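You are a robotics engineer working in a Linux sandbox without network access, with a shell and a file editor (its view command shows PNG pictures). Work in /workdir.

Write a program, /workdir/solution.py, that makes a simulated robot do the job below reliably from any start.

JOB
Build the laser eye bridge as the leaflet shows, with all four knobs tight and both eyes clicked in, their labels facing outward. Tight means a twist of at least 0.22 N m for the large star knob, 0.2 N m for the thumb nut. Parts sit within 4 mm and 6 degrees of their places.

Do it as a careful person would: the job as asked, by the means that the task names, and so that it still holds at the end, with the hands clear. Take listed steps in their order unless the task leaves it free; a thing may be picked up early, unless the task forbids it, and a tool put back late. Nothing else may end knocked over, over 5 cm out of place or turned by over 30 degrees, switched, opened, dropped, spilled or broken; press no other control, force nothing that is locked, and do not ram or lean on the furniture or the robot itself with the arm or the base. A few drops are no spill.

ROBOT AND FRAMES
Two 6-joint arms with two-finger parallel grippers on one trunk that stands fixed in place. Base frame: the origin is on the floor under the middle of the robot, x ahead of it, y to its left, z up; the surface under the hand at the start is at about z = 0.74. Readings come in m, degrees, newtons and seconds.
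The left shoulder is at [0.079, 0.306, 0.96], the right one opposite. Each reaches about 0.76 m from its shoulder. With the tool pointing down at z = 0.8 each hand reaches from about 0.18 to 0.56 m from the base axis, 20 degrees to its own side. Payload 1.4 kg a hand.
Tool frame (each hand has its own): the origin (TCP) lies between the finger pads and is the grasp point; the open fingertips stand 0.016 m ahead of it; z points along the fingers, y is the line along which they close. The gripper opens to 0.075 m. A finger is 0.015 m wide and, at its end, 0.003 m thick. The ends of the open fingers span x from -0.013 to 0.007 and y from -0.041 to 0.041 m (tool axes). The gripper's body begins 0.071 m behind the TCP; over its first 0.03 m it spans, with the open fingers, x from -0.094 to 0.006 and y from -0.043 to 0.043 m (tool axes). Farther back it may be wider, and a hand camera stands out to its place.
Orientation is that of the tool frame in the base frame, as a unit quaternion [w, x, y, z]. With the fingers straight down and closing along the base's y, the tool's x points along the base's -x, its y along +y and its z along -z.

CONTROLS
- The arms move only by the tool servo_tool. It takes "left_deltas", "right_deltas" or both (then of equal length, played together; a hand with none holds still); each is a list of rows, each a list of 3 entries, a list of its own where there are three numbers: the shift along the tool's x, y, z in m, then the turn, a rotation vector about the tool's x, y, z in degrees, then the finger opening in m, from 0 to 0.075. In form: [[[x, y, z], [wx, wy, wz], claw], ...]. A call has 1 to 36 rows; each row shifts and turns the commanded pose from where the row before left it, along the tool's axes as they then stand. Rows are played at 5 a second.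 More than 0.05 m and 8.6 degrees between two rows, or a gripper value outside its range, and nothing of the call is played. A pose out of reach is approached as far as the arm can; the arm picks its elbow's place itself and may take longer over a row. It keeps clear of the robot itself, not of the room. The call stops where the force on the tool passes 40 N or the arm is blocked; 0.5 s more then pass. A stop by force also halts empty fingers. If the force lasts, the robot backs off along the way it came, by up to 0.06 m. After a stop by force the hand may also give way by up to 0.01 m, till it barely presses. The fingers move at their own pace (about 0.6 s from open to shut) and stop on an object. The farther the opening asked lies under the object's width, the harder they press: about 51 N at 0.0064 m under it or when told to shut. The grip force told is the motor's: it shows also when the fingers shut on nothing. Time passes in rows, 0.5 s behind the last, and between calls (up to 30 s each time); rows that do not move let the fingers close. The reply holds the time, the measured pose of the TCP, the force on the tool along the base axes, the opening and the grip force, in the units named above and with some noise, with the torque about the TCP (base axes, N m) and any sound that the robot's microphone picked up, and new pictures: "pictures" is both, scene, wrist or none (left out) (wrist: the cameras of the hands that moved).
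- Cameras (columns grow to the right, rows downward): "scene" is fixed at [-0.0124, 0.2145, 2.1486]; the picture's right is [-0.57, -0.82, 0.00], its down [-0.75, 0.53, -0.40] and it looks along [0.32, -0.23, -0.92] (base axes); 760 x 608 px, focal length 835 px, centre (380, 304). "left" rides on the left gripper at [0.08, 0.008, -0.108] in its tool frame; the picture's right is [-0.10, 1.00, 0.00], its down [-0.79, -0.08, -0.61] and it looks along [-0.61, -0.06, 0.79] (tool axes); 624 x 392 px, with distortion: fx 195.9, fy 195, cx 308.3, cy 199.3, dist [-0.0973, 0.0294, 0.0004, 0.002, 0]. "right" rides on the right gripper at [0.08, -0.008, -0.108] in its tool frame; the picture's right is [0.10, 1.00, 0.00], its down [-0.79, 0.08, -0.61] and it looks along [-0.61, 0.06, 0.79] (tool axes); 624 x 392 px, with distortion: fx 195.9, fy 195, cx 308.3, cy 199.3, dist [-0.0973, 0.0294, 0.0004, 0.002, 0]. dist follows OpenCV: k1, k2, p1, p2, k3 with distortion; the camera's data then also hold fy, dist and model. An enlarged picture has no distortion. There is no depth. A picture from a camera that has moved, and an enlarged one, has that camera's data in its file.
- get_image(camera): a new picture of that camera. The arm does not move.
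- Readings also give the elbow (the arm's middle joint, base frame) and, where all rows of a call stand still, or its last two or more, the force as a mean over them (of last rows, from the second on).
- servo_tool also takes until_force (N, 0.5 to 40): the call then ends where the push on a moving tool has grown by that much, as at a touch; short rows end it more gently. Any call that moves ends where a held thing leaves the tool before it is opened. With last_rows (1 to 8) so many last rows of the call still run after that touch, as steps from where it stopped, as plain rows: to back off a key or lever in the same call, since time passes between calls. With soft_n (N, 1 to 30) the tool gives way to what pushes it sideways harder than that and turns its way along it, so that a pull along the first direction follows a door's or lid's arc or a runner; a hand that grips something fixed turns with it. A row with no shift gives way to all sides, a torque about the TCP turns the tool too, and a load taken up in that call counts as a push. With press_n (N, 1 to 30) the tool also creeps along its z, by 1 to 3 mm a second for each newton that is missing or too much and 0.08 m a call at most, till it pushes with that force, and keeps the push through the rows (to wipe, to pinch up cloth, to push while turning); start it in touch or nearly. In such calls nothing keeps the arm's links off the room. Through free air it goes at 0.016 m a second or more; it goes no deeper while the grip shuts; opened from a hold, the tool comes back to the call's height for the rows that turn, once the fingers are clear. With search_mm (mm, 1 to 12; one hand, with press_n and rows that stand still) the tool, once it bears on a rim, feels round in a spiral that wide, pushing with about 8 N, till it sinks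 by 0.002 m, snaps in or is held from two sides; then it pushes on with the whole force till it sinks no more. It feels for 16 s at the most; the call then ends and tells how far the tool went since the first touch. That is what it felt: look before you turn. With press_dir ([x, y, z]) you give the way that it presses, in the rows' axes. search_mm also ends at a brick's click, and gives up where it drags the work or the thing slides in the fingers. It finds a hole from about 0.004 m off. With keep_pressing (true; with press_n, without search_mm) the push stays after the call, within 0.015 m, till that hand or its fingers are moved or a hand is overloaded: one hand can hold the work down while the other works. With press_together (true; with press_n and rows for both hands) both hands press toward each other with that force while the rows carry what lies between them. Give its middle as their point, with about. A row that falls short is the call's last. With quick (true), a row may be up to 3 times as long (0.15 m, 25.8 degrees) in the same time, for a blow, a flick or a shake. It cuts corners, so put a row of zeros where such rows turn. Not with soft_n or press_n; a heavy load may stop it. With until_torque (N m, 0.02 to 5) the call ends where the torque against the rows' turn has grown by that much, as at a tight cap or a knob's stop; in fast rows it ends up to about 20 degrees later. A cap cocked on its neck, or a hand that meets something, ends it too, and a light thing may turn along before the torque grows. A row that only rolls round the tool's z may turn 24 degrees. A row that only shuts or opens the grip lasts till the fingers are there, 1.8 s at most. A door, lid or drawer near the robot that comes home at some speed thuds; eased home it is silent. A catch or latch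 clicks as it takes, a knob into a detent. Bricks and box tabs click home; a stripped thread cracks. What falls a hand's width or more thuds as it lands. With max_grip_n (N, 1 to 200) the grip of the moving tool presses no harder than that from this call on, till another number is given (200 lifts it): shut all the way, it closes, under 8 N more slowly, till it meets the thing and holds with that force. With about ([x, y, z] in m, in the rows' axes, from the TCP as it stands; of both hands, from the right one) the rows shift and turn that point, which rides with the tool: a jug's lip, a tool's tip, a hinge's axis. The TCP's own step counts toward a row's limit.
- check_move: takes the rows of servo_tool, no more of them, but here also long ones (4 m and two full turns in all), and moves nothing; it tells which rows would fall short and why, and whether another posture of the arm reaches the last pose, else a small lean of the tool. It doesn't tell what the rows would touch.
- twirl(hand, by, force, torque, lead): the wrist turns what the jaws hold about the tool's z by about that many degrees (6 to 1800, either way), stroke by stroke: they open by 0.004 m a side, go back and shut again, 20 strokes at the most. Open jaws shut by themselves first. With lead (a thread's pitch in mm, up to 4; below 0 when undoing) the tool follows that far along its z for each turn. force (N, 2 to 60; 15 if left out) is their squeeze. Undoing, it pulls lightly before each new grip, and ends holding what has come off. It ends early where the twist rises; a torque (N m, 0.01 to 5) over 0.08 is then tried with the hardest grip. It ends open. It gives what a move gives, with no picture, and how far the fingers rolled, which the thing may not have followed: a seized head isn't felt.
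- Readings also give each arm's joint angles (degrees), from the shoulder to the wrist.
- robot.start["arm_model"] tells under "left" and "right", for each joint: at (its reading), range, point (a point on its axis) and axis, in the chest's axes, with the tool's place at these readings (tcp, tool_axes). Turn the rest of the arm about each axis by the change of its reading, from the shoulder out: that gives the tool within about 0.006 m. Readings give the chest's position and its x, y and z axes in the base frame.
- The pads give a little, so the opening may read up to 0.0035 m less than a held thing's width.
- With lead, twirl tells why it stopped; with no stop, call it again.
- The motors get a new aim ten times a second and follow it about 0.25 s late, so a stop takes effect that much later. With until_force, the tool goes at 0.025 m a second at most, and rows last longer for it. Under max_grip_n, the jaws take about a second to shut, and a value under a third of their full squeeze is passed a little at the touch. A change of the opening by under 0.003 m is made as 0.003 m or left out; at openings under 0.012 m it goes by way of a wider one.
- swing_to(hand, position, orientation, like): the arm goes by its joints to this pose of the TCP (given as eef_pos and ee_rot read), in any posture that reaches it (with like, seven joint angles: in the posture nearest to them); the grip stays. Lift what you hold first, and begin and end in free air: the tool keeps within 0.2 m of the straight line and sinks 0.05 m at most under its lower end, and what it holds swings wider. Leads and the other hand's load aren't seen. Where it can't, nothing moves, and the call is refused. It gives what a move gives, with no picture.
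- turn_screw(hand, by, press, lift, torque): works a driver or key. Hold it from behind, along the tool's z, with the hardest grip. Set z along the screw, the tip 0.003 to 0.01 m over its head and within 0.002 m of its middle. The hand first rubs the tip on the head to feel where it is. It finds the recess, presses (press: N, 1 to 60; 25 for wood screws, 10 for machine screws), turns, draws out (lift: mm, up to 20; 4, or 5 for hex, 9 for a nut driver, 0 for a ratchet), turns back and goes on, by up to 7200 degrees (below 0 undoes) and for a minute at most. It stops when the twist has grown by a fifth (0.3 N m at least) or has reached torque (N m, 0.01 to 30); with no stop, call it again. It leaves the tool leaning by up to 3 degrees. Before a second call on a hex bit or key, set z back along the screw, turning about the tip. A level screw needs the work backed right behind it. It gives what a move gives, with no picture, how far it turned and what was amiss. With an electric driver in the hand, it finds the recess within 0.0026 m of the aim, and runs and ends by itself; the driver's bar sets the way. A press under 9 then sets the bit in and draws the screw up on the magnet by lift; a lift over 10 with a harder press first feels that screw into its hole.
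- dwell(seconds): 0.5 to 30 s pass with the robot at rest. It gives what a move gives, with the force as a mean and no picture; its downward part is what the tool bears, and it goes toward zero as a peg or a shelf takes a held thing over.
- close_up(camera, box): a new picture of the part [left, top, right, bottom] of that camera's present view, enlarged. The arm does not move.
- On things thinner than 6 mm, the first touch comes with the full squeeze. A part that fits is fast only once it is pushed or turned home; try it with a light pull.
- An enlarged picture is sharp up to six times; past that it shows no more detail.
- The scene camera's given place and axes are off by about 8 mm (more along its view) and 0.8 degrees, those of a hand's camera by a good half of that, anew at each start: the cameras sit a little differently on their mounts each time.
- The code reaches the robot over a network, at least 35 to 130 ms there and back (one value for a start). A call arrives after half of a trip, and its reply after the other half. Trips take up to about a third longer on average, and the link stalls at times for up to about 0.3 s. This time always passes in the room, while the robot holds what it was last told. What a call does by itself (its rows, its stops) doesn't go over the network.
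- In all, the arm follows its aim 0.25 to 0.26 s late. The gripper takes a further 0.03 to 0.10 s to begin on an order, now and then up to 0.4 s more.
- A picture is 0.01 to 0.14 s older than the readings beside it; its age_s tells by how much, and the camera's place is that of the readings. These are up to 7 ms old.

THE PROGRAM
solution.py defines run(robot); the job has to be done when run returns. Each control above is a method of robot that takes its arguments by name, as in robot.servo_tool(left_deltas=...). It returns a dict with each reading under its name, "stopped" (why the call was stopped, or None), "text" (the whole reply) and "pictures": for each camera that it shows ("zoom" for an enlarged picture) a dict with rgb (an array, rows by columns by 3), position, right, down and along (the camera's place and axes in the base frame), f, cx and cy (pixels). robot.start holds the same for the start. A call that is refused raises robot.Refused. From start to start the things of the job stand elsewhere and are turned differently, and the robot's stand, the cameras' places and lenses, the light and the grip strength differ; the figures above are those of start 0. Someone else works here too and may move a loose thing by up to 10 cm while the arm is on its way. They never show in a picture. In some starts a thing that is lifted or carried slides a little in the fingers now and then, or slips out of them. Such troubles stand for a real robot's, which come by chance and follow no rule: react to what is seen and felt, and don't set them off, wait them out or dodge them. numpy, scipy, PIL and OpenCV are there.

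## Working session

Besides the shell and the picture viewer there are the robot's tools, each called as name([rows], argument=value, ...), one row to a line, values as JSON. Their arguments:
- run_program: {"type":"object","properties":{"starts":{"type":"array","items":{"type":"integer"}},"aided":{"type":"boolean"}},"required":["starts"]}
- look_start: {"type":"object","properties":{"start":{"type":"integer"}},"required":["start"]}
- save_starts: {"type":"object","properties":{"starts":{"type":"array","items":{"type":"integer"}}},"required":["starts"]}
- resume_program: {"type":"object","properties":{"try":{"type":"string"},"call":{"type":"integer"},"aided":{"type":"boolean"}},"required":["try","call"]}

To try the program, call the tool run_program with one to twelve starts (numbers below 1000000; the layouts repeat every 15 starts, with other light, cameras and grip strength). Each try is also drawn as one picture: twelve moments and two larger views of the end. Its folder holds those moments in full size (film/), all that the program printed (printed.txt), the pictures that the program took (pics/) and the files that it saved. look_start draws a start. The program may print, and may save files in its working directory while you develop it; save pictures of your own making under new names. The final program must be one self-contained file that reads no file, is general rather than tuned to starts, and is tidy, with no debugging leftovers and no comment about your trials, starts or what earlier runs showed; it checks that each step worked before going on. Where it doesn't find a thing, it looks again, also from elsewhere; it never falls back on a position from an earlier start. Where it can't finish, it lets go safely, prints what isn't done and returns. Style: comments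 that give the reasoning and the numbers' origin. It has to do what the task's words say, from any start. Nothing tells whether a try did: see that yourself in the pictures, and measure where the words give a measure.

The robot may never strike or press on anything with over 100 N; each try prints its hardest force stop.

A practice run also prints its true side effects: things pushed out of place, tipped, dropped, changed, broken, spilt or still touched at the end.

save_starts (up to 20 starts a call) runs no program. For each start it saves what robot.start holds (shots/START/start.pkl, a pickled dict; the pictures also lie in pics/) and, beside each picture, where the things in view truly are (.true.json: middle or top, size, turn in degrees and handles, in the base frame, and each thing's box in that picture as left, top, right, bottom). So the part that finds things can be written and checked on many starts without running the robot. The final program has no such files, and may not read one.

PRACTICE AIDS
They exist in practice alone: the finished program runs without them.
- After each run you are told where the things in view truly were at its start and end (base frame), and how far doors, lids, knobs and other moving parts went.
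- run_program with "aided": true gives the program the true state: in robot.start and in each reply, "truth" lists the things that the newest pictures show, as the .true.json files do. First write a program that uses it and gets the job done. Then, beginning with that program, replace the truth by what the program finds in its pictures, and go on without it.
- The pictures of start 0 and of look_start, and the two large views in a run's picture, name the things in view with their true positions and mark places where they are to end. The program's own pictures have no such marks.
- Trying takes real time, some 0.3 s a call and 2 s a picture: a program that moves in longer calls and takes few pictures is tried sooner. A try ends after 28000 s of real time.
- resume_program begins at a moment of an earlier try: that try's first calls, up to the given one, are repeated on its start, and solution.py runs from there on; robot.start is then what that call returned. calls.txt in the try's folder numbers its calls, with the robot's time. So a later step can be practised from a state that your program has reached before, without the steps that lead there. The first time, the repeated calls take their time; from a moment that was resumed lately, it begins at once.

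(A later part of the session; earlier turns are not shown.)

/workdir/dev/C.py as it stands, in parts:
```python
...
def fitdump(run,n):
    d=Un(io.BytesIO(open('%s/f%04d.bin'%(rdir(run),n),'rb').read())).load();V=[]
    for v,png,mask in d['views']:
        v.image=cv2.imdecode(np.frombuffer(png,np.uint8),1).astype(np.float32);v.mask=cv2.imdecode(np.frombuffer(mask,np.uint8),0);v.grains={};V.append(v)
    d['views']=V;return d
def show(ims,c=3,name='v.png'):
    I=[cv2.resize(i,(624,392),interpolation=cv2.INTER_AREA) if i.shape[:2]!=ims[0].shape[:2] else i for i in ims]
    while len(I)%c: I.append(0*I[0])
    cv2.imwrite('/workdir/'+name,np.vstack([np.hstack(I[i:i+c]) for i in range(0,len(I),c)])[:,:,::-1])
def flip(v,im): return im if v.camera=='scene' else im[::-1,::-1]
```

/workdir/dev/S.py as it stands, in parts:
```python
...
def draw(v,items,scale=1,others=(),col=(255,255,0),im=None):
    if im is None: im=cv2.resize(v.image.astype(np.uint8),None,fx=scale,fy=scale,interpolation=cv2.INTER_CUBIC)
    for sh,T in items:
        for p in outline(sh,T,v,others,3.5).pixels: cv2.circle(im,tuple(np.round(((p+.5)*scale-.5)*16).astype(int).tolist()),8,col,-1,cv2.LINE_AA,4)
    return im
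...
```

```bash
cd /workdir; cat src/45_blobs.py src/55_survey.py src/57_calibrate.py
```

```text
# ----------------------------------------------------------------------------------------------
# Whatever stands out from the table's colour
# ----------------------------------------------------------------------------------------------

CELL = 2 * MM
# All of the table that a hand can reach, and a margin.
GRID = np.stack(np.meshgrid(np.arange(0.17, 0.86, CELL), np.arange(-0.72, 0.72, CELL), [TABLE], indexing="ij"),
                -1)[:, :, 0]
Blob = namedtuple("Blob", "points colour")


class TableMap:
    """A view redrawn as the table seen from above; `seen` and `odd` mark its cells."""

    def __init__(self, view, hidden):
        self.view = view
        self.pixels, depth = view.project(GRID)
        sharp = view.focal[0] * 4 * MM > depth * np.sqrt(length(GRID - view.T[:3, 3]) / (view.T[2, 3] - TABLE))
        self.seen = sharp & view.shows(GRID) & ~self.covers(hidden)
        shade = np.log(cv2.GaussianBlur(view.sample(self.pixels), (0, 0), 0.8) + 8)
        # The commonest colour is the table's; light and glare shift it slowly from place to place.
        self.change = shade - np.median(shade[self.seen] if self.seen.any() else shade[0], 0)
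        for _ in range(2):
            plain = (self.seen & ~self.stands_out()).astype(np.float32)
            share = cv2.blur(plain, (61, 61))[..., None]
            self.change -= cv2.blur(self.change * plain[..., None], (61, 61)) / (share + 0.01)
        self.odd = self.seen & self.stands_out()

    def covers(self, mask):
        return self.view.sample(self.pixels, mask) > 0

    def stands_out(self):
        """Shadows keep the table's hue and take up to half of its light."""
        light = self.change.mean(2)
        less_green, hue = self.change @ [0.5, -1, 0.5], length(self.change - light[..., None])
        return (less_green > np.where(light < -0.3, 0.045, 0.07)) | (hue > 0.16) | (light > 0.3) | (light < -0.75)

    def blobs(self, known):
        """The odd patches outside the mask `known`; the smallest part covers 4 square centimetres."""
        odd = (self.odd & ~self.covers(known)).astype(np.uint8)
        odd = cv2.morphologyEx(odd, cv2.MORPH_OPEN, np.ones((2, 2), np.uint8))
        count, labels = cv2.connectedComponents(cv2.dilate(odd, np.ones((3, 3), np.uint8)))
        labels[odd == 0] = 0
        for label in np.flatnonzero(np.bincount(labels.ravel(), minlength=count)[1:] * CELL ** 2 > 1.5e-4) + 1:
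            red, green, blue = self.change[labels == label].T
            colours = np.select([blue - red > 0.3, (red - green > 0.5) & (blue - green < -0.1), red - green > 0.65],
                                ["blue", "orange", "red"], "grey")
            for colour in np.unique(colours):
                points = GRID[labels == label][colours == colour]
                if len(points) * CELL ** 2 > 1.2e-4:
                    yield Blob(points, str(colour))


# ----------------------------------------------------------------------------------------------
# Finding the things
# ----------------------------------------------------------------------------------------------

FOUND = 0.6                     # the share of a thing's outline that a picture has to confirm


class Survey:
    def __init__(self, bench):
        self.bench = bench

    def missing(self):
        wanted = {BASE: 1, LEAFLET: 1, RACK: 1, **PARTS}
        return [kind for kind, count in wanted.items() if len(self.bench.all_of(kind)) < count]

    def viewpoints(self, near=None):
        """The scene camera, and then the hands' cameras from high over the table."""
        bench = self.bench
        if not any(arm.held for arm in bench.arms):
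            for arm in bench.arms:
                bench.park(arm)
        yield bench.scene
        stops = []
        for arm, (heading, out, tilt) in itertools.product(bench.arms, (
                (-25, 0.28, 15), (15, 0.28, 15), (-55, 0.3, 10), (-40, 0.42, 25), (0, 0.42, 25), (40, 0.3, 10))):
            heading *= arm.side * DEG
            T = frame(p=np.r_[arm.shoulder[:2], 1.] + out * level_axis(heading / DEG)) @ pointing(heading, tilt * DEG)
            stops.append((0 if near is None else length(place(T, [0, 0, 0.28]) - near), arm, arm.true.links(T)))
        for _, arm, links in sorted(stops, key=lambda stop: stop[0]):
            try:
                bench.go(arm, links)
                yield arm
            except Mishap:
                continue

    def find(self, kinds=None, near=None):
        """Looks from more and more places till none of the kinds is missing."""
        for camera in self.viewpoints(near):
            self.scan(camera, kinds)
            if not any(kinds is None or kind in kinds for kind in self.missing()):
                return True
        return False

    def scan(self, camera, kinds=None):
        """Forgets loose things that are not where they were, and puts names to unexplained patches."""
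        bench = self.bench
        wide = bench.look(camera)
        for arm in bench.arms:
            if arm.held:
                wide.paint(wide.mask, arm.held.kind.shape, arm.tool @ arm.in_hand, 4 * MM)
        table = TableMap(wide, wide.mask)
        for thing in list(bench.things):
            if thing.loose and thing.kind is not POST and self.filled(table, thing.kind, thing.T, thing) < 0.3:
                bench.things.remove(thing)
        tried = []
        while True:
            wanted = [kind for kind in self.missing() if kinds is None or kind in kinds]
            known = np.zeros_like(wide.mask)
            for thing in bench.things:
                wide.paint(known, thing.kind.shape, thing.T, 4 * MM if thing.kind in PARTS else 7 * MM)
            blobs = [blob for blob in table.blobs(known) if self.suspects(blob, wanted)
                     and not any(colour == blob.colour and length(blob.points.mean(0) - middle) < 6 * MM
                                 for middle, colour in tried)]
            if not blobs:
                return
            blob = max(blobs, key=lambda blob: len(blob.points))
            if not self.identify(camera, table, blob, self.suspects(blob, wanted)):
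                tried.append((blob.points.mean(0), blob.colour))

    def filled(self, table, kind, T, thing=None):
        """The share of a thing's silhouette that stands out from the table; 1 if little of it is in view."""
        if any(thing is not None and arm.held is thing for arm in self.bench.arms):
            return 1.
        own, others = np.zeros((2,) + table.view.mask.shape, np.uint8)
        table.view.paint(own, kind.shape, T)
        for other in self.bench.things:
            if other is not thing:
                table.view.paint(others, other.kind.shape, other.T)
        cells = table.covers(own)
        shown = cells & table.seen & ~table.covers(others)
        return table.odd[shown].mean() if shown.sum() > max(0.6 * cells.sum(), 20) else 1.

    @staticmethod
    def suspects(blob, kinds):
        """The kinds whose colour and size would make such a patch, even if half hidden or not alone."""
        area, span = len(blob.points) * CELL ** 2, length(np.ptp(blob.points, axis=0))
        return [kind for kind in kinds if kind.colour == blob.colour and span > 0.7 * kind.radius
                and (kind is LEAFLET) == (area > 0.045) and area > (0.012 if kind is BASE else 0)]

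    def identify(self, camera, table, blob, kinds):
        bench, wide = self.bench, table.view
        view = wide if kinds == [LEAFLET] else bench.look(camera, blob.points[::3], 0.02)
        pixel, offsets = wide.project(blob.points)[0].mean(0), blob.points - blob.points.mean(0)
        long_way = np.linalg.eigh(offsets.T @ offsets)[1][:, 2]
        others = bench.around(blob.points.mean(0), 0.15 + length(offsets).max())
        sigma = spread([15, 15, 2], [0.4, 0.4, 10]) if len(bench.things) else spread(15, [2, 2, 10])
        best, score = None, FOUND
        for usual in (True, False):
            for kind in kinds:
                for rest in kind.rests[:1] if usual else kind.rests[1:]:
                    middle = wide.at_height(pixel, place(rest, kind.middle)[2])
                    poses = [kind.resting(turn(2, heading) @ rest, middle)
                             for heading in self.headings(kind, rest, long_way)]
                    radius = 0.012 + abs(length(offsets).max() - kind.radius)
                    if kind is LEAFLET:
                        poses, radius = self.leaflet_poses(blob), 0.06
                    found = locate(kind.shape, poses, [view], radius, sigma, others)
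                    if found.quality > score and self.plausible(kind, found, view, table):
                        best, score = Thing(kind, found.T), found.quality
            if score > 0.8:
                break
        if best:
            bench.things.append(best)
            if best.kind is RACK:
                self.posts_in(best, camera)
        return best

    def plausible(self, kind, found, view, table):
        whole = View.__new__(View)
        whole.__dict__.update(view.__dict__, shows=lambda points: np.ones(len(points), bool))
        return (found.support > 0.4 * len(outline(kind.shape, found.T, whole).points)
                and self.filled(table, kind, found.T) > 0.45)

    @staticmethod
    def headings(kind, rest, long_way):
        """A long thing lies along its patch; a compact one may be turned any way."""
        headings = kind.headings(rest, min(12 * DEG, 6 * MM / kind.radius))
        corners = place(rest, kind.corners)[:, :2]
        sizes, axes = np.linalg.eigh(np.cov(corners.T))
        if sizes[1] > 6 * sizes[0] and kind.radius > 0.06:
            across = turn(2, headings)[:, :2, :2] @ axes[:, 0] @ long_way[:2]
            headings = headings[np.abs(across) < np.sin(12 * DEG)]
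        return headings

    @staticmethod
    def leaflet_poses(blob):
        """The board stands on the near edge of its patch and faces the robot."""
        near = blob.points[blob.points[:, 0] < blob.points[:, 0].min() + 0.07]
        foot = np.r_[near[:, 0].mean() - 0.02, near[:, 1].mean(), TABLE]
        return frame(p=foot) @ turn(2, np.arange(-120, -59, 2) * DEG)

    def posts_in(self, rack, camera):
        bench = self.bench
        for hole in RACK_HOLES:
            if POST in self.missing():
                bench.things.append(Thing(POST, rack.T @ hole))


# ----------------------------------------------------------------------------------------------
# Calibration, on the hands' own fingers and on the base
# ----------------------------------------------------------------------------------------------

Sighting = namedtuple("Sighting", "arm links seen weights")     # `seen`: a pose in the camera's frame


def weights_of(covariance, floor):
    return np.linalg.inv(np.linalg.cholesky(covariance + np.diag(floor ** 2)))


class Calibrator:
    def __init__(self, bench):
        self.bench, self.base = bench, bench.all_of(BASE)[0]
        self.first_guess, self.fingers, self.sightings = self.base.T, [], []

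    def run(self):
        bench = self.bench
        for arm in bench.arms:
            for opening in (0.025, OPEN):
                arm.grip(opening)
                self.see_fingers(arm)
            self.solve()
            pending = []
            for links in self.stops(arm, 14):
                bench.go(arm, links)
                points = place(self.base.T, BASE.balls[::20])
                pending.append((arm.links, bench.look(arm, points, 0.015 if self.count(arm) else 0.05)))
                while pending and self.see_base(arm, *pending[-1]):
                    pending.pop()
                if self.count(arm) >= 9:
                    break
            if self.count(arm) < 5:
                raise GiveUp("the %s hand cannot make out the base" % arm.name)
            bench.park(arm)
        self.register_scene()

    def count(self, arm):
        return sum(sighting.arm is arm for sighting in self.sightings)

    def see_fingers(self, arm):
        tool = arm.tool
        view = self.bench.look(arm, place(tool, rectangle(0.03, arm.width, -0.005)), 0.025)
        view.T, view.mask[:] = arm.true.mount, 0
        shape = Shape()
        for side, finger in FINGERS.items():
            shape.add(finger, shift(y=side * arm.width / 2))
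        guesses = [frame(p=far * view.T[:3, 2]) for far in np.arange(-12, 13, 3) * MM]
        found = locate(shape, guesses, [view], 0.016, spread(8, 0.5), level=False)
        if found.quality > FOUND:
            self.fingers.append(Sighting(arm, None, inverse(view.T) @ found.T,
                                         weights_of(found.covariance, spread(0.15, 0.15))))
            self.solve()

    def stops(self, arm, count):
        """Postures, as unlike each other as can be, from which the hand sees the base."""
        chance, base, n = self.bench.chance, self.base.T, 4000
        tips = base[:3, 3] + chance.uniform([-0.3, -0.3, 0.19], [0.05, 0.3, 0.3], (n, 3))
        heading = np.arctan2(*(base[:3, 3] - tips)[:, 1::-1].T)
        heading, tilt, lean = (np.c_[heading, np.zeros((n, 2))]
                               + chance.uniform([-50, -25, -25], [50, 50, 25], (n, 3)) * DEG).T
        tools = frame(p=tips) @ pointing(heading, tilt) @ turn(0, lean)
        links = arm.true.links(tools)
        good = (room(links) > 6 * DEG) & (np.abs(links[:, 5]) < 85 * DEG) & (links[:, 1] > -15 * DEG)
        good[good] = arm.sees(tools[good], place(base, BASE.balls[::20]), OPEN).mean(1) > 0.8
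        good[good] = self.bench.obstacles(arm=arm).gap(*arm.balls(links[good], OPEN)) > 0.028
        links = links[good]
        chosen = [links[length(links - links.mean(0)).argmin()]]
        while len(chosen) < count:
            chosen.append(links[length(links[:, None] - chosen).min(1).argmax()])
        first, rest = chosen[:1], chosen[1:9]
        while rest:                         # the first nine in a short tour
            first.append(rest.pop(np.argmin(length(np.array(rest) - first[-1]))))
        return first + chosen[9:]

    def see_base(self, arm, links, view):
        view.T = arm.true.tool(links) @ arm.true.mount
        middle, sigma = self.base.T[:3, 3], spread(30, 5)
        found = steady_fit(BASE.shape, self.base.T, [view], sigma)
        if found.quality < 0.85:
            sight = unit(middle - view.T[:3, 3])
            guesses = [frame(p=far * sight) @ about(middle, turn(2, heading)) @ self.base.T
                       for far in (-0.02, -0.01, 0, 0.01, 0.02) for heading in np.arange(-6, 7, 1.5) * DEG]
            found = max([found] + [steady_fit(BASE.shape, T, [view], sigma)
                                   for T in seek(BASE.shape, guesses, view, 0.06, level=False, step=3)[:5]],
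                        key=lambda each: each.quality)
        if found.quality > 0.72:
            self.sightings.append(Sighting(arm, links, inverse(view.T) @ found.T,
                                           weights_of(found.covariance, spread(0.25, 0.08))))
            self.solve()
        return found.quality > 0.72

    def solve(self):
        """The errors of both arms, and the place of the base, that best explain all that was seen."""
        arms, size = self.bench.arms, 6 * len(ERRORS)

        def base_pose(x):
            return (shift(*self.first_guess[:2, 3] + 0.015 * x[-3:-1], TABLE)
                    @ turn(2, np.arctan2(*self.first_guess[1::-1, 0]) + 1.5 * DEG * x[-1]))

        def misfits(x):
            rows, base = [x], base_pose(x)
            for arm, part in zip(arms, (x[:size], x[size:2 * size])):
                true = Calibration(arm.shoulder, arm.camera, part)
                rows += [each.weights @ difference(np.eye(4), true.mount @ each.seen)
                         for each in self.fingers if each.arm is arm]
                own = [each for each in self.sightings if each.arm is arm]
                if own:
                    cameras = true.tool(np.array([each.links for each in own])) @ true.mount
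                    rows += [each.weights @ difference(base, T @ each.seen) for each, T in zip(own, cameras)]
            return np.concatenate(rows)

        start = np.r_[arms[0].true.x, arms[1].true.x, 0, 0, 0]
        x = least_squares(misfits, start, loss="soft_l1", f_scale=2, ftol=1e-4).x
        arms[0].calibrate(x[:size])
        arms[1].calibrate(x[size:2 * size])
        self.base.T = base_pose(x)
        return misfits(x)

    def register_scene(self):
        scene = self.bench.scene
        view = self.bench.look(scene, place(self.base.T, BASE.corners), 0.05)
        starts = seek(BASE.shape, about(self.base.T[:3, 3], turn(2, np.arange(-2, 3) * DEG)) @ self.base.T, view, 0.05)
        fits = [steady_fit(BASE.shape, self.base.T, [view], spread([12, 12, 15], 0.8), axes=view.T, start=T)
                for T in starts[:2]]
        found = max(fits, key=lambda each: each.quality, default=None)
        if found and found.quality > FOUND:
            scene.camera_pose = self.base.T @ inverse(found.T) @ view.T
```

```bash
cd /workdir; cat dev/hooks.py dev/mk.sh dev/S.py dev/C.py dev/r4.py dev/r8.py dev/sh.py; for s in 2 3 5 10 16 19 21 22; do echo == $s; tail -12 runs/018_start$s/log.txt | cut -c1-220; done
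```

```text
# ---- dev hooks ----
import pickle,time,os,sys,traceback
np.set_printoptions(suppress=True,precision=2,linewidth=200)
class Dev: n=0;calls=0;t0=time.time();bench=None;simt=0;save=True
def log(*a): print('[%d c%d %.0fs]'%(Dev.simt,Dev.calls,time.time()-Dev.t0),*a,flush=True,file=LOG)
LOG=open('log.txt','a') if os.path.exists('solution.py') and os.getcwd()!='/workdir' else sys.stdout
def oops(): traceback.print_exc(file=LOG);LOG.flush();print(traceback.format_exc().splitlines()[-1])
def ps(T): return '(%s | %s)'%(' '.join('%.1f'%v for v in T[:3,3]/MM),' '.join('%.1f'%v for v in Rotation.from_matrix(T[:3,:3]).as_euler('ZYX')/DEG))
def ds(d): return '[%s | %s]'%(' '.join('%.2f'%v for v in d[:3]/MM),' '.join('%.2f'%v for v in d[3:]/DEG))
def snap(view,items,label,others=()):
    Dev.n+=1
    im=view.image.clip(0,255).astype(np.uint8).copy()
    for k,(sh,T) in enumerate(items):
        for p in outline(sh,T,view,others,6).pixels: cv2.circle(im,tuple(np.round(p*16).astype(int).tolist()),14,((255,255,0),(0,255,255),(255,0,255))[k%3],-1,cv2.LINE_AA,4)
    if view.camera!='scene': im=im[::-1,::-1].copy()
    cv2.putText(im,'%d c%d %s'%(Dev.n,Dev.calls,label),(3,14),0,0.5,(255,255,255),1,cv2.LINE_AA)
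    cv2.imwrite('d%04d.jpg'%Dev.n,im[:,:,::-1],[1,88]);return Dev.n
class Spy:
    def __init__(s,robot): s.r=robot;s.start=robot.start;s.Refused=robot.Refused
    def __getattr__(s,n):
        f=getattr(s.__dict__['r'],n)
        def g(**k):
            Dev.calls+=1;r=f(**k);Dev.simt=r.get('time_s',Dev.simt)
            if r.get('stopped'): log('STOPPED',n,r['stopped'])
            for l in r.get('text','').split('\n'):
                if 'sound' in l or 'heard' in l: log('SOUND',l)
            return r
        return g
def wrap(owner,name):
    def deco(g):
        f=getattr(owner,name) if not isinstance(owner,dict) else owner[name]
        h=lambda *a,**k:g(f,*a,**k)
        if isinstance(owner,dict): owner[name]=h
        else: setattr(owner,name,h)
    return deco
NAMES={id(v.shape):v.name for v in list(globals().values()) if isinstance(v,Kind)}
import io,base64,zlib
KINDS={v.name:v for v in list(globals().values()) if isinstance(v,Kind)}
class Pk(pickle.Pickler):
    def persistent_id(s,o):
        if isinstance(o,Kind): return ('k',o.name)
        if isinstance(o,Spy): return ('r',0)
        if isinstance(o,np.ndarray) and o.size>20000: return ('z',o.shape,str(o.dtype))
        if isinstance(o,dict) and 'time_s' in o: return ('n',0)
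        if isinstance(o,type) and o.__name__ in globals() and globals()[o.__name__] is o and o.__module__ not in('collections','scipy.spatial._qhull'): return ('c',o.__name__)
class Un(pickle.Unpickler):
    def persistent_load(s,p):
        return {'k':lambda:KINDS[p[1]],'r':lambda:Dev.spy,'s':lambda:KINDS[p[1]].shape,'z':lambda:np.zeros(p[1],p[2]),'n':lambda:None,'c':lambda:globals()[p[1]]}[p[0]]()
def checkpoint(job,label=''):
    f=io.BytesIO();Pk(f).dump((job.bench,[s.thing for s in job.seats],Dev.calls,Dev.n,Dev.simt));open('ck%04d.bin'%Dev.calls,'wb').write(zlib.compress(f.getvalue()));log('=== checkpoint',Dev.calls,label)
def restore(robot,b64):
    Dev.spy=Spy(robot);bench,th,Dev.calls,Dev.n,Dev.simt=Un(io.BytesIO(zlib.decompress(base64.b64decode(b64)))).load()
    job=Job.__new__(Job);job.bench=bench;job.survey=Survey(bench);job.hands=[c for c in globals().values() if isinstance(c,type) and issubclass(c,Handling)][-1](bench);job.seats=leaflet_steps()
    for s,t in zip(job.seats,th): s.thing=t
    for a in bench.arms: a.reply=robot.start
    return job
STATE=None

import copy as _copy
def dump(n,views,**k):
    V=[]
    for v in views:
        w=_copy.copy(v);w.image=w.mask=w.grains=None;V.append((w,cv2.imencode('.jpg',v.image.astype(np.uint8),[1,97,cv2.IMWRITE_JPEG_SAMPLING_FACTOR,cv2.IMWRITE_JPEG_SAMPLING_FACTOR_444])[1].tobytes(),cv2.imencode('.png',v.mask)[1].tobytes()))
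    class P2(Pk):
        def persistent_id(s,o):
            if isinstance(o,Shape) and id(o) in NAMES: return ('s',NAMES[id(o)])
            return None if isinstance(o,np.ndarray) else Pk.persistent_id(s,o)
    P2(open('f%04d.bin'%n,'wb')).dump(dict(views=V,**k))
#!/bin/bash
# usage: mk.sh dev/rX.py [checkpoint file]; builds /workdir/solution.py from src + dev hooks
cd /workdir; cat src/*.py dev/hooks.py dev/log.py "$1" > solution.py
[ -n "$2" ] && echo "STATE='$(base64 -w0 $2)'" >> solution.py
python -c "import solution"
import glob,sys,pickle,time,json
for f in sorted(glob.glob('/workdir/src/*.py')): exec(compile(open(f).read(),f,'exec'))
sys.path.insert(0,'/workdir/dev')
from u import sheet
np.set_printoptions(suppress=True,precision=2,linewidth=200)
def draw(v,items,scale=1,others=(),col=(255,255,0),im=None):
    if im is None: im=cv2.resize(v.image.astype(np.uint8),None,fx=scale,fy=scale,interpolation=cv2.INTER_CUBIC)
    for sh,T in items:
        for p in outline(sh,T,v,others,3.5).pixels: cv2.circle(im,tuple(np.round(((p+.5)*scale-.5)*16).astype(int).tolist()),8,col,-1,cv2.LINE_AA,4)
    return im
def shot(st): return pickle.load(open('/workdir/shots/%d/start.pkl'%st,'rb'))
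def truth(st):
    S={}
    for f in glob.glob('/workdir/shots/%d/pics/*.true.json'%st):
        J=json.load(open(f));J=J if isinstance(J,list) else J.get('things',J)
        for t in J: S[(t['name'],tuple(t['centre']))]=t
    return list(S.values())
class Fake:
    def __init__(s,st): s.start=shot(st)
def pic(run,n):
    f=glob.glob('/workdir/runs/%s*/pics/%03d_*.png'%(run,n))[0];d=json.load(open(f[:-4]+'.json'));d['rgb']=cv2.imread(f)[:,:,::-1].copy()
    return View(d,'x',given_pose(d))
def bundle(build,par,free,obs,reach=(6,4,3,2,2,1.5,1.5)):
    "obs: [views,T,others,sigma]"
    for L in reach:
        sh=build(**par);shs=[build(**{**par,k:par[k]+.01}) for k in free];n=len(free);H=np.eye(n)*1.;g=np.zeros(n);R=[]
        for ob in obs:
            views,T,oth,sg=ob;T=ob[1]=fit(sh,T,views,sg,(L,L),oth).T;Js=[];rs=[];ws=[]
            for v in views:
                o=outline(sh,T,v,oth,3)
                if len(o.points)<5: continue
                off,q=nearest_edges(v,o,L);pr=lambda P,T=T:((v.project(place(T,P))[0]-o.pixels)*o.normals).sum(1)
                A,B=sh.table[:,:3],sh.table[:,3:6];t=np.clip(((o.points[:,None]-A)*(B-A)).sum(2)/((B-A)**2).sum(1),0,1)
                k=length(A+t[...,None]*(B-A)-o.points[:,None]).argmin(1);t=t[np.arange(len(k)),k][:,None]
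                J=[pr(s.table[k,:3]*(1-t)+s.table[k,3:6]*t)/.01 for s in shs]+[pr(o.points,T@pose_of(1e-5*e))/1e-5 for e in np.eye(6)]
                Js.append(np.array(J).T);rs.append(off);ws.append(q*o.weight/(1+(off/(L/2.5))**2)**2);R.append(off[q>.3])
            J=np.vstack(Js);r=np.concatenate(rs);w=np.concatenate(ws);A=J.T@(J*w[:,None]);b=J.T@(w*r)
            A[n:,n:]+=np.diag(sg**-2.);K=A[:n,n:]@np.linalg.inv(A[n:,n:]);H+=A[:n,:n]-K@A[n:,:n];g+=b[:n]-K@b[n:]
        d=np.linalg.solve(H,g)
        for k,a in zip(free,d): par[k]=round(float(par[k]+a),3)
    print('med %.3f'%np.median(np.abs(np.concatenate(R))),' '.join('%s=%.2f(%.2f)'%(k,par[k],s) for k,s in zip(free,np.sqrt(np.diag(np.linalg.inv(H)))*.4)))
def ps(T): return '(%s | %s)'%(' '.join('%.1f'%v for v in T[:3,3]/MM),' '.join('%.1f'%v for v in Rotation.from_matrix(T[:3,:3]).as_euler('ZYX')/DEG))
exec(open('/workdir/dev/S.py').read())
_ps=ps
import os;os.chdir('/workdir')
exec(open('/workdir/dev/hooks.py').read())
class F2(Fake): Refused=Exception
def rdir(run): return glob.glob('/workdir/runs/%s*'%run)[0]
def load(run,ck): return restore(F2(0),base64.b64encode(open('%s/ck%04d.bin'%(rdir(run),ck),'rb').read()))
def fitdump(run,n):
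    d=Un(io.BytesIO(open('%s/f%04d.bin'%(rdir(run),n),'rb').read())).load();V=[]
    for v,png,mask in d['views']:
        v.image=cv2.imdecode(np.frombuffer(png,np.uint8),1).astype(np.float32);v.mask=cv2.imdecode(np.frombuffer(mask,np.uint8),0);v.grains={};V.append(v)
    d['views']=V;return d
def show(ims,c=3,name='v.png'):
    I=[cv2.resize(i,(624,392),interpolation=cv2.INTER_AREA) if i.shape[:2]!=ims[0].shape[:2] else i for i in ims]
    while len(I)%c: I.append(0*I[0])
    cv2.imwrite('/workdir/'+name,np.vstack([np.hstack(I[i:i+c]) for i in range(0,len(I),c)])[:,:,::-1])
def flip(v,im): return im if v.camera=='scene' else im[::-1,::-1]
def run(robot):
    job=begin(robot);Dev.v=2
    job.seats=job.seats[:6]
    try: job.build()
    except Exception: oops()
    checkpoint(job,'end')
def pack(p):
    d={k:v for k,v in p.items() if k!='rgb'};d['png']=cv2.imencode('.jpg',p['rgb'],[1,98,cv2.IMWRITE_JPEG_SAMPLING_FACTOR,cv2.IMWRITE_JPEG_SAMPLING_FACTOR_444])[1].tobytes();return d
def run(robot):
    job=Job(Spy(robot));b=job.bench;D={'start':{k:v for k,v in robot.start.items() if k!='pictures'},'pics0':{k:pack(p) for k,p in robot.start['pictures'].items()}}
    for arm in b.arms: arm.swing(arm.home)
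    D['q']=[a.q for a in b.arms]
    w=robot.get_image(camera='scene')['pictures']['scene'];D['wide']=pack(w);H,W=w['rgb'].shape[:2]
    px=b.scene.lens.project(GRID[::10,::10].reshape(-1,3))[0];D['tiles']=[]
    for i in range(5):
        for j in range(5):
            box=[W*i//5,H*j//5,W*(i+1)//5,H*(j+1)//5]
            if ((px>box[:2])&(px<box[2:])).all(1).any(): D['tiles'].append((box,pack(robot.close_up(camera='scene',box=box)['pictures']['zoom'])))
    pickle.dump(D,open('scene.pkl','wb'))
    @wrap(Calibrator,'see_base')
    def _(f,self,arm,links,view):
        T=self.base.T;n=self.count(arm);r=f(self,arm,links,view);k=snap(view,[(BASE.shape,view.T@self.sightings[-1].seen if r else T)],'%s'%r);dump(k,[view],links=links,arm=arm.name,seen=self.sightings[-1].seen if r else None);log('base',arm.name,r,k);return r
    try:
        if not job.survey.find([BASE]): raise GiveUp('no base')
        c=Calibrator(b);c.run();checkpoint(job)
        pickle.dump([(s.arm.name,s.links,s.seen,s.weights) for s in c.fingers+c.sightings],open('cal.pkl','wb'))
        for a in b.arms:
            for s in c.sightings:
                if s.arm is a: log(a.name,s.links/DEG,ds(difference(c.base.T,a.true.tool(s.links)@a.true.mount@s.seen)))
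            log(a.true.x.reshape(-1,6))
    except Exception: oops()
# usage: sh.py run n1 n2 ... -> /workdir/v.png sheet of d-pictures
import sys,cv2,numpy as np,glob
r=glob.glob('/workdir/runs/%s*'%sys.argv[1])[0];I=[]
for a in sys.argv[2:]:
    ns=range(int(a.split('-')[0]),int(a.split('-')[1])+1) if '-' in a else [int(a)]
    for n in ns:
        im=cv2.imread('%s/d%04d.jpg'%(r,n))
        if im is not None: I.append(cv2.resize(im,(624,392),interpolation=cv2.INTER_AREA))
c=2 if len(I)<=4 else 3
while len(I)%c: I.append(0*I[0])
cv2.imwrite('/workdir/v.png',np.vstack([np.hstack(I[i:i+c]) for i in range(0,len(I),c)]))
== 2
[95 c53 106s] right [68.02 33.94 60.49 69.82 46.18 83.96] [1.11 -0.24 0.20 | -0.25 0.04 0.02]
[95 c53 106s] right [ 64.78 -13.03 125.99  34.    34.74  47.62] [-0.33 0.08 -0.38 | 0.06 0.32 0.17]
[95 c53 106s] right [  7.36 -15.57 130.46  22.77 -13.66 -29.96] [0.12 0.55 -0.07 | 0.12 -0.02 -0.13]
[95 c53 106s] right [ 28.88  11.05  98.22  48.51  10.27 -80.7 ] [-0.49 -0.29 1.24 | -0.02 -0.02 -0.03]
[95 c53 106s] right [ 30.88  40.34  50.73  73.42 -12.04 -81.96] [0.55 -1.02 1.04 | -0.39 -0.48 0.17]
[95 c53 106s] right [ -6.68  14.46  75.72  76.82 -26.43 -39.83] [0.16 -0.56 -0.30 | 0.01 -0.09 -0.17]
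[95 c53 106s] right [ -4.99 -10.07 123.41  67.32 -48.54 -83.89] [0.11 0.45 -0.14 | 0.02 -0.06 -0.04]
[95 c53 106s] [[ 0.42  0.67 -0.05  1.55  0.15  0.58]
 [ 1.38  0.14 -0.91 -1.15 -1.26  0.  ]
 [-0.82 -0.08 -1.05 -1.03 -0.39 -0.4 ]
 [-0.    0.    0.    0.   -0.    0.  ]
 [-0.    0.54 -0.29  0.76 -0.74  0.  ]]
== 3
[90 c51 98s] right [ 18.61 -13.49 122.56  56.39 -27.63 -68.29] [-0.53 -0.35 0.14 | 0.02 -0.05 -0.04]
[90 c51 98s] right [ 30.69  17.04  77.89  62.08   8.74 -65.73] [0.04 -0.12 1.23 | -0.06 0.00 -0.04]
[90 c51 98s] right [ -3.46  33.18  60.81  66.89 -41.86 -75.66] [0.33 -0.34 0.72 | 0.02 -0.16 0.02]
[90 c51 98s] right [ 31.54  47.57  37.39  76.37 -12.61  14.53] [-0.25 -0.45 -0.33 | -0.39 -0.05 -0.11]
[90 c51 98s] right [ 40.87  24.31  71.22  71.89 -11.85  71.95] [0.12 -0.18 -0.09 | -0.05 -0.06 0.08]
[90 c51 98s] right [73.57 48.2  39.51 62.65 35.77 63.95] [0.71 -0.04 -0.14 | -0.08 0.16 0.10]
[90 c51 98s] right [ 74.84 -11.16 116.28  60.    45.7   68.25] [-0.14 0.52 0.11 | 0.08 0.18 0.04]
[90 c51 98s] [[-0.38  0.1  -0.03  0.29  0.23 -0.52]
 [ 0.47  0.15  0.07 -0.13 -0.5  -0.  ]
 [-0.73  0.64 -0.13 -0.93 -0.68  0.4 ]
 [-0.   -0.   -0.   -0.   -0.   -0.  ]
 [ 0.    0.83  0.01  1.9   0.94 -0.  ]]
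== 5
[93 c51 98s] right [  6.28  16.87 100.42  22.02 -35.37 -49.86] [-0.11 -0.26 0.35 | 0.01 -0.24 -0.02]
[93 c51 98s] right [ 16.04 -13.44 121.92  47.88 -25.75 -78.21] [0.54 -0.51 0.08 | -0.04 -0.12 -0.03]
[93 c51 98s] right [ 27.55  -7.05 124.26  19.8   -0.34 -14.66] [-0.15 0.32 -0.15 | 0.08 -0.02 0.02]
[93 c51 98s] right [ 56.04  -0.65 120.19  19.4   30.87  50.44] [-0.07 0.14 -0.39 | 0.08 0.17 0.19]
[93 c51 98s] right [76.47 33.95 66.8  64.78 47.98 80.68] [0.52 -0.26 0.33 | -0.02 0.16 -0.01]
[93 c51 98s] right [ 38.3   35.3   57.21  66.46 -14.25  71.74] [0.17 0.12 -0.40 | -0.09 -0.01 0.00]
[93 c51 98s] right [ 32.33  48.46  40.41  67.98  -4.76 -62.98] [-0.66 -0.02 0.23 | -0.09 -0.37 0.10]
[93 c51 98s] [[ 0.21  0.2   0.4   0.51  0.68 -1.39]
 [ 0.76  0.71 -0.33 -0.2  -1.14  0.  ]
 [-1.2   0.38 -0.13 -1.57 -0.18  0.15]
 [ 0.    0.   -0.   -0.   -0.   -0.  ]
 [-0.    1.18 -0.02  1.19  1.46  0.  ]]
== 10
[94 c54 101s] right [ 10.91  -3.7  121.94  24.01 -27.14 -28.55] [-0.29 0.11 0.20 | -0.00 -0.04 0.05]
[94 c54 101s] right [ 16.04  19.37  87.14  48.72 -32.65 -81.36] [0.12 -1.37 0.72 | -0.15 -0.23 0.00]
[94 c54 101s] right [ 31.76  34.29  57.74  74.61 -28.77 -28.6 ] [0.17 -0.14 -0.15 | -0.01 -0.19 -0.08]
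[94 c54 101s] right [54.76 44.21 48.07 75.98 26.97 13.16] [0.03 0.01 -0.07 | 0.10 0.01 -0.06]
[94 c54 101s] right [ 37.53  30.93  64.36  63.69 -14.63  70.65] [-0.23 -0.11 -0.01 | -0.10 -0.08 0.04]
[94 c54 101s] right [77.26 30.94 72.3  64.52 48.13 82.69] [0.38 -0.04 0.13 | -0.02 0.06 0.05]
[94 c54 101s] right [ 56.24  -4.04 122.89  20.02  31.05  50.69] [-0.16 0.25 -0.12 | -0.01 0.10 0.02]
[94 c54 101s] [[-0.38  0.96  0.41 -0.05  0.07  0.41]
 [-0.08 -0.05 -0.05  0.02 -1.94 -0.  ]
 [-0.07 -0.05  0.35  0.02 -0.85 -0.59]
 [ 0.    0.   -0.    0.    0.   -0.  ]
 [-0.    1.58  0.08  0.73  1.53 -0.  ]]
== 16
[96 c51 98s] right [68.31 30.39 66.01 67.09 46.58 84.37] [0.47 -0.38 -0.00 | -0.19 -0.03 0.01]
[96 c51 98s] right [ 64.33  -6.45 117.68  72.53  36.84  85.44] [0.43 -0.18 0.27 | 0.14 0.14 -0.06]
[96 c51 98s] right [ 54.85 -11.2  126.82  19.94  30.16  46.02] [-0.65 0.56 -0.21 | -0.02 0.08 -0.03]
[96 c51 98s] right [ 27.11  47.54  43.33  73.91 -15.05  67.22] [-0.04 0.13 -0.17 | -0.01 -0.25 0.07]
[96 c51 98s] right [ 37.06  24.1   74.58  74.9   22.56 -72.66] [-0.60 -0.09 0.85 | -0.31 0.10 -0.03]
[96 c51 98s] right [-10.25  34.28  58.31  73.59 -43.54 -84.78] [0.24 -1.04 0.56 | 0.01 -0.14 -0.01]
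[96 c51 98s] right [ 10.75 -10.28 123.38  36.81 -25.85 -65.04] [0.10 -0.23 -0.12 | -0.01 -0.14 -0.04]
[96 c51 98s] [[ 0.24  0.21 -0.3   0.91  0.54 -0.32]
 [ 0.36 -0.11 -0.8  -0.15 -0.89  0.  ]
 [-0.5   0.8  -0.21  1.87 -0.77  0.68]
 [-0.    0.    0.   -0.    0.   -0.  ]
 [-0.    0.79  0.46  1.9   0.43 -0.  ]]
== 19
[96 c51 101s] right [ 62.16 -14.55 120.95  68.8   36.28  68.25] [0.72 0.06 -0.04 | 0.10 0.10 0.13]
[96 c51 101s] right [69.72 47.09 43.6  63.89 45.28 64.84] [0.33 0.29 -0.18 | -0.00 0.03 0.14]
[96 c51 101s] right [ 28.3   49.72  40.23  74.78 -14.57  68.56] [0.07 -0.34 0.22 | -0.03 -0.12 0.04]
[96 c51 101s] right [ -6.93  12.24  78.48  75.47 -26.74 -39.77] [-0.43 -0.19 -0.16 | -0.03 -0.13 0.01]
[96 c51 101s] right [-17.13  -9.44 117.38  64.77 -46.39 -84.25] [0.11 -0.38 0.30 | 0.04 0.01 -0.11]
[96 c51 101s] right [ 33.77 -11.66 117.33  54.7    4.46 -61.87] [-0.42 0.50 0.16 | 0.11 0.03 0.03]
[96 c51 101s] right [ 31.21  38.    54.73  72.   -12.02 -81.62] [0.33 -0.39 0.76 | -0.26 -0.25 -0.01]
[96 c51 101s] [[ 0.33 -0.01  0.23  0.01  0.09 -0.32]
 [-0.02  0.3  -0.06 -0.03 -0.65  0.  ]
 [-0.45 -0.32 -0.14 -0.74  0.2  -0.73]
 [ 0.    0.    0.   -0.    0.    0.  ]
 [-0.    1.5   0.24  1.51  0.85  0.  ]]
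== 21
[96 c51 102s] right [ 69.66  -1.77 113.64  46.68  46.17  71.06] [0.33 -0.09 0.13 | -0.03 0.21 0.06]
[96 c51 102s] right [69.66 44.17 40.67 69.86 30.94 75.7 ] [0.44 0.08 -0.51 | -0.10 0.06 -0.04]
[96 c51 102s] right [ 21.65  45.    49.21  73.68 -16.15  61.75] [-0.41 -0.44 0.08 | -0.03 -0.07 0.05]
[96 c51 102s] right [  2.46  39.25  52.1   76.69  -9.96 -46.26] [0.05 -0.67 0.34 | -0.07 -0.32 -0.05]
[96 c51 102s] right [-16.28  23.96  87.13  44.64 -47.63 -75.76] [0.18 0.22 0.20 | 0.04 -0.17 -0.06]
[96 c51 102s] right [  5.44  -9.02 120.    34.69 -38.23 -22.55] [0.10 0.14 -0.94 | 0.02 -0.08 -0.01]
[96 c51 102s] right [ 27.79 -12.57 108.61  67.38  21.03 -73.55] [-0.04 0.04 0.02 | 0.13 -0.05 0.09]
[96 c51 102s] [[-0.16  0.51 -0.12 -0.38 -0.03 -0.74]
 [ 0.17  0.15  0.39 -0.29 -0.85 -0.  ]
 [-0.   -0.22  0.91  0.43 -0.76 -0.33]
 [-0.    0.    0.   -0.   -0.   -0.  ]
 [ 0.    1.61  0.41  1.11  0.29 -0.  ]]
== 22
[97 c51 104s] right [  6.19 -12.99 123.33  35.17 -37.87 -21.96] [0.29 0.11 -0.50 | 0.05 0.00 -0.07]
[97 c51 104s] right [-17.05  20.43  93.23  43.9  -48.19 -76.36] [-0.03 -0.07 0.10 | 0.01 -0.17 -0.07]
[97 c51 104s] right [ 31.95  15.75  85.5   69.59  21.75 -78.33] [-0.19 -0.23 1.13 | -0.15 0.15 0.05]
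[97 c51 104s] right [ 22.54  39.53  56.89  69.42 -16.15  62.76] [-0.05 -0.14 0.11 | -0.02 0.04 0.08]
[97 c51 104s] right [51.59  6.4  91.5  73.9  -5.03 81.89] [0.06 0.15 0.28 | -0.06 -0.16 0.04]
[97 c51 104s] right [ 72.37  -1.73 113.19  50.14  46.74  75.36] [0.52 -0.33 0.15 | -0.03 0.22 -0.01]
[97 c51 104s] right [71.64 42.97 41.41 71.18 32.06 77.83] [-0.09 0.01 -0.41 | 0.01 0.05 0.05]
[97 c51 104s] [[ 0.09  0.23  0.65  0.48  0.12  1.14]
 [ 0.03 -0.01  0.2  -0.09 -0.74  0.  ]
 [-0.27 -0.01  0.11 -0.05 -0.79  0.28]
 [ 0.   -0.    0.   -0.   -0.   -0.  ]
 [ 0.    0.67  0.34  1.6   0.54  0.  ]]
```

```bash
cd /workdir; cat dev/log.py; tail -40 runs/017_start0/log.txt | cut -c1-200
```

```text
Dev.v=1
@wrap(globals(),'steady_fit')
def _(f,shape,T,views,sigma,**k):
    r=f(shape,T,views,sigma,**k)
    if Dev.v>1:
        n=[snap(v,[(shape,r.T)],'%s %.2f'%(NAMES.get(id(shape),'seat'),r.quality),k.get('others',())) for v in views]
        dump(n[0],views,shape=shape,T=T,sigma=sigma,k=k,r=r.T)
        log('    fit',NAMES.get(id(shape),'seat'),'q %.2f n %d'%(r.quality,r.support),ds(difference(r.T,T)),'pic',n[0])
    return r
@wrap(Arm,'settle')
def _(f,self,goal,tol,point=np.eye(4),**k):
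    c=Dev.calls;e=difference(goal,self.tool@point);r=f(self,goal,tol,point,**k);log('   settle',ds(e),'->',ds(difference(goal,self.tool@point)),r,Dev.calls-c);return r
@wrap(Arm,'line')
def _(f,self,T,*a,**k):
    r=f(self,T,*a,**k);log('   line',k.get('free',''),'err',ds(difference(T,self.tool)),'F',self.reply[self.name+'_contact_force'],'sag',self.sag/DEG);return r
@wrap(Arm,'grip')
def _(f,self,o,**k):
    T=self.tool;f(self,o,**k)
    if Dev.v>1: log('   grip %.1f -> %.1f'%(o/MM,self.width/MM),self.reply[self.name+'_finger_force'],'moved',ds(difference(self.tool,T)))
@wrap(Bench,'go')
def _(f,self,arm,goal,*a,**k):
    t=Dev.simt;f(self,arm,goal,*a,**k)
    if Dev.v>1: log('  go',arm.name,(goal/DEG).round(),'err',(arm.links-goal)/DEG,'%.0fs'%(Dev.simt-t))
@wrap(Handling,'pick')
def _(f,self,th,c):
    log('PICK',th.kind.name,th.middle/MM,c.arm.name,'cost %.1f tilt %.0f open %.0f'%(c.cost,np.arccos(-c.tool[2,2])/DEG,c.opening/MM),'pinch',place(inverse(th.T)@c.tool,PINCH)/MM);T=th.T
    r=f(self,th,c);log('  picked',r,'moved',ds(difference(th.T,T)),'in hand pinch',place(inverse(c.arm.in_hand),PINCH)/MM if r else '');return r
@wrap(Handling,'put_down')
def _(f,self,arm,T):
    th=arm.held;log('PUT',th.kind.name,ps(T));f(self,arm,T);log('  put',th in self.bench.things,ds(difference(th.T,T)))
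@wrap(Joining,'measure')
def _(f,self,arm,seat,copy):
    h=f(self,arm,seat,copy);m=frame(p=seat.marks.mean(0));log('  measure: part-home',ds(difference(arm.tool@arm.in_hand@m,h@m)),'depth %.1f'%(seat.depth/MM),'seat-nominal',ds(difference(h@m,self.bench.all_of(BASE)[0].T@seat.local@copy@m)));return h
@wrap(Joining,'inspect')
def _(f,self,arm,seat,th,home):
    r=f(self,arm,seat,th,home);log('  SEATED',seat.kind.name,'%.1f'%(r/MM),ds(difference(th.T,home)));return r
@wrap(Job,'advance')
def _(f,self,seat):
    checkpoint(self,seat.kind.name+(' held' if self.holder() else ''));return f(self,seat)
def begin(robot):
    if STATE: return restore(robot,STATE)
    job=Job(Spy(robot));job.get_ready()
    for t in sorted(job.bench.things,key=lambda t:t.kind.name): log(t.kind.name,t.middle/MM,ps(t.T))
    return jobtail: cannot open 'runs/017_start0/log.txt' for reading: No such file or directory
```

```bash
cd /workdir; tail -45 runs/017_start0/printed.txt | cut -c1-170; ls runs/017_start0 | head -80 | tr '\n' ' '
```

```text
[289 c293 328s]     fit seat q 0.89 n 511 [-0.04 0.48 -0.26 | -0.56 -1.59 -0.15] pic 170
[289 c293 328s]   measure: part-home [2.11 0.67 12.14 | 0.05 2.16 0.34] depth 4.9 seat-nominal [-0.04 0.48 -0.26 | -0.56 -1.59 -0.15]
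[299 c303 337s]    settle [-0.37 -0.13 -3.25 | 0.09 -2.64 -0.34] -> [-0.27 0.51 -1.04 | 1.63 -2.42 -0.05] False 10
[299 c306 338s]     fit reflector strip q 1.00 n 325 [0.03 -0.04 0.37 | -0.05 -0.09 0.00] pic 173
[299 c306 338s]     fit seat q 0.85 n 581 [0.59 -0.19 0.24 | 0.23 0.73 -0.00] pic 176
[299 c306 338s]   measure: part-home [1.03 0.97 9.90 | -2.20 -0.39 0.03] depth 4.9 seat-nominal [0.59 -0.19 0.24 | 0.23 0.73 -0.00]
[305 c312 343s]    settle [0.70 -0.45 -1.01 | 2.34 -0.09 -0.02] -> [-0.26 0.06 -0.69 | 0.47 -0.41 0.19] True 6
[305 c315 345s]     fit reflector strip q 1.00 n 327 [-0.01 0.01 0.08 | -0.01 0.03 0.01] pic 179
[305 c315 345s]     fit seat q 0.91 n 518 [0.44 -0.25 -0.07 | -0.35 -1.70 -0.25] pic 182
[305 c315 345s]   measure: part-home [1.88 0.68 10.10 | 0.37 2.44 0.14] depth 4.9 seat-nominal [0.44 -0.25 -0.07 | -0.35 -1.70 -0.25]
[315 c325 354s]    settle [-0.15 -0.15 -1.20 | -0.23 -2.92 -0.14] -> [-0.28 0.03 0.06 | 1.35 -2.45 -0.15] False 10
[315 c328 355s]     fit reflector strip q 1.00 n 323 [-0.02 -0.03 0.07 | -0.11 0.14 0.00] pic 185
[315 c328 356s]     fit seat q 0.86 n 597 [0.72 -0.44 0.76 | 0.07 0.86 0.01] pic 188
[315 c328 356s]   measure: part-home [1.37 0.61 8.20 | -1.68 -0.36 -0.03] depth 4.9 seat-nominal [0.72 -0.44 0.76 | 0.07 0.86 0.01]
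[324 c337 363s]    settle [0.36 -0.10 0.69 | 1.82 -0.13 0.04] -> [-0.49 0.04 -0.43 | 0.92 -0.21 0.09] True 9
[324 c340 365s]     fit reflector strip q 1.00 n 322 [0.20 -0.21 -0.34 | 0.84 -0.05 -0.04] pic 191
[324 c340 365s]     fit seat q 0.92 n 524 [0.60 -0.29 0.04 | -0.32 -1.75 -0.28] pic 194
[324 c340 365s]   measure: part-home [1.68 0.76 9.34 | 0.51 2.40 0.29] depth 4.9 seat-nominal [0.60 -0.29 0.04 | -0.32 -1.75 -0.28]
[334 c350 374s]    settle [0.06 -0.22 -0.44 | -0.37 -2.88 -0.29] -> [-0.78 0.47 -0.74 | 0.72 -2.51 -0.35] False 10
[336 c354 377s]     fit reflector strip q 1.00 n 324 [-0.21 0.22 0.32 | -0.78 -0.01 0.05] pic 197
[336 c354 377s]     fit seat q 0.85 n 591 [0.39 0.32 -0.12 | 0.09 0.74 0.14] pic 200
[336 c354 377s]   measure: part-home [0.26 0.40 3.12 | -1.61 0.55 0.07] depth 4.9 seat-nominal [0.39 0.32 -0.12 | 0.09 0.74 0.14]
[338 c355 379s]    line  err [-1.99 -1.56 -2.39 | -0.43 0.31 -0.01] F [3.2, 1.3, -2.0] sag [ 0.12 -0.07  0.13 -0.29  0.03  0.11]
Traceback (most recent call last):
  File "solution.py", line 2088, in run
    try: job.build()
         ~~~~~~~~~^^
  File "solution.py", line 1986, in build
    self.advance(seat)
    ~~~~~~~~~~~~^^^^^^
  File "solution.py", line 2016, in <lambda>
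    h=lambda *a,**k:g(f,*a,**k)
                    ~^^^^^^^^^^
  File "solution.py", line 2079, in _
    checkpoint(self,seat.kind.name+(' held' if self.holder() else ''));return f(self,seat)
                                                                              ~^^^^^^^^^^^
  File "solution.py", line 1973, in advance
    self.hands.join(arm, seat, T)
    ~~~~~~~~~~~~~~~^^^^^^^^^^^^^^
  File "solution.py", line 1931, in join
    home = self.enter(arm, seat, T)
  File "solution.py", line 1906, in enter
    raise Mishap("the %s does not go into its seat" % seat.kind.name)
<run_path>.Mishap: the reflector strip does not go into its seat
[338 c355 379s] === checkpoint 355 end
calls.txt ck0068.bin ck0078.bin ck0355.bin d0001.jpg d0002.jpg d0003.jpg d0004.jpg d0005.jpg d0006.jpg d0007.jpg d0008.jpg d0009.jpg d0010.jpg d0011.jpg d0012.jpg d0013.jpg d0014.jpg d0015.jpg d0016.jpg d0017.jpg d0018.jpg d0019.jpg d0020.jpg d0021.jpg d0022.jpg d0023.jpg d0024.jpg d0025.jpg d0026.jpg d0027.jpg d0028.jpg d0029.jpg d0030.jpg d0031.jpg d0032.jpg d0033.jpg d0034.jpg d0035.jpg d0036.jpg d0037.jpg d0038.jpg d0039.jpg d0040.jpg d0041.jpg d0042.jpg d0043.jpg d0044.jpg d0045.jpg d0046.jpg d0047.jpg d0048.jpg d0049.jpg d0050.jpg d0051.jpg d0052.jpg d0053.jpg d0054.jpg d0055.jpg d0056.jpg d0057.jpg d0058.jpg d0059.jpg d0060.jpg d0061.jpg d0062.jpg d0063.jpg d0064.jpg d0065.jpg d0066.jpg d0067.jpg d0068.jpg d0069.jpg d0070.jpg d0071.jpg d0072.jpg d0073.jpg d0074.jpg d0075.jpg d0076.jpg 
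```

```bash
cd /workdir; cat > dev/t15.py <<'E'
exec(open('/workdir/dev/C.py').read())
d=fitdump('017_start0',194)
ims=[]
for v in d['views']:
    ims.append(flip(v,draw(v,[(d['shape'],d['T'])],1,d['k'].get('others',()))))
d=fitdump('017_start0',200)
ims.append(flip(d['views'][0],d['views'][0].image.astype(np.uint8)))
show(ims,2)
E
python dev/t15.py
```

```text
Traceback (most recent call last):
  File "/workdir/dev/t15.py", line 2, in <module>
    d=fitdump('017_start0',194)
  File "<string>", line 9, in fitdump
FileNotFoundError: [Errno 2] No such file or directory: '/workdir/runs/017_start0/f0194.bin'
```

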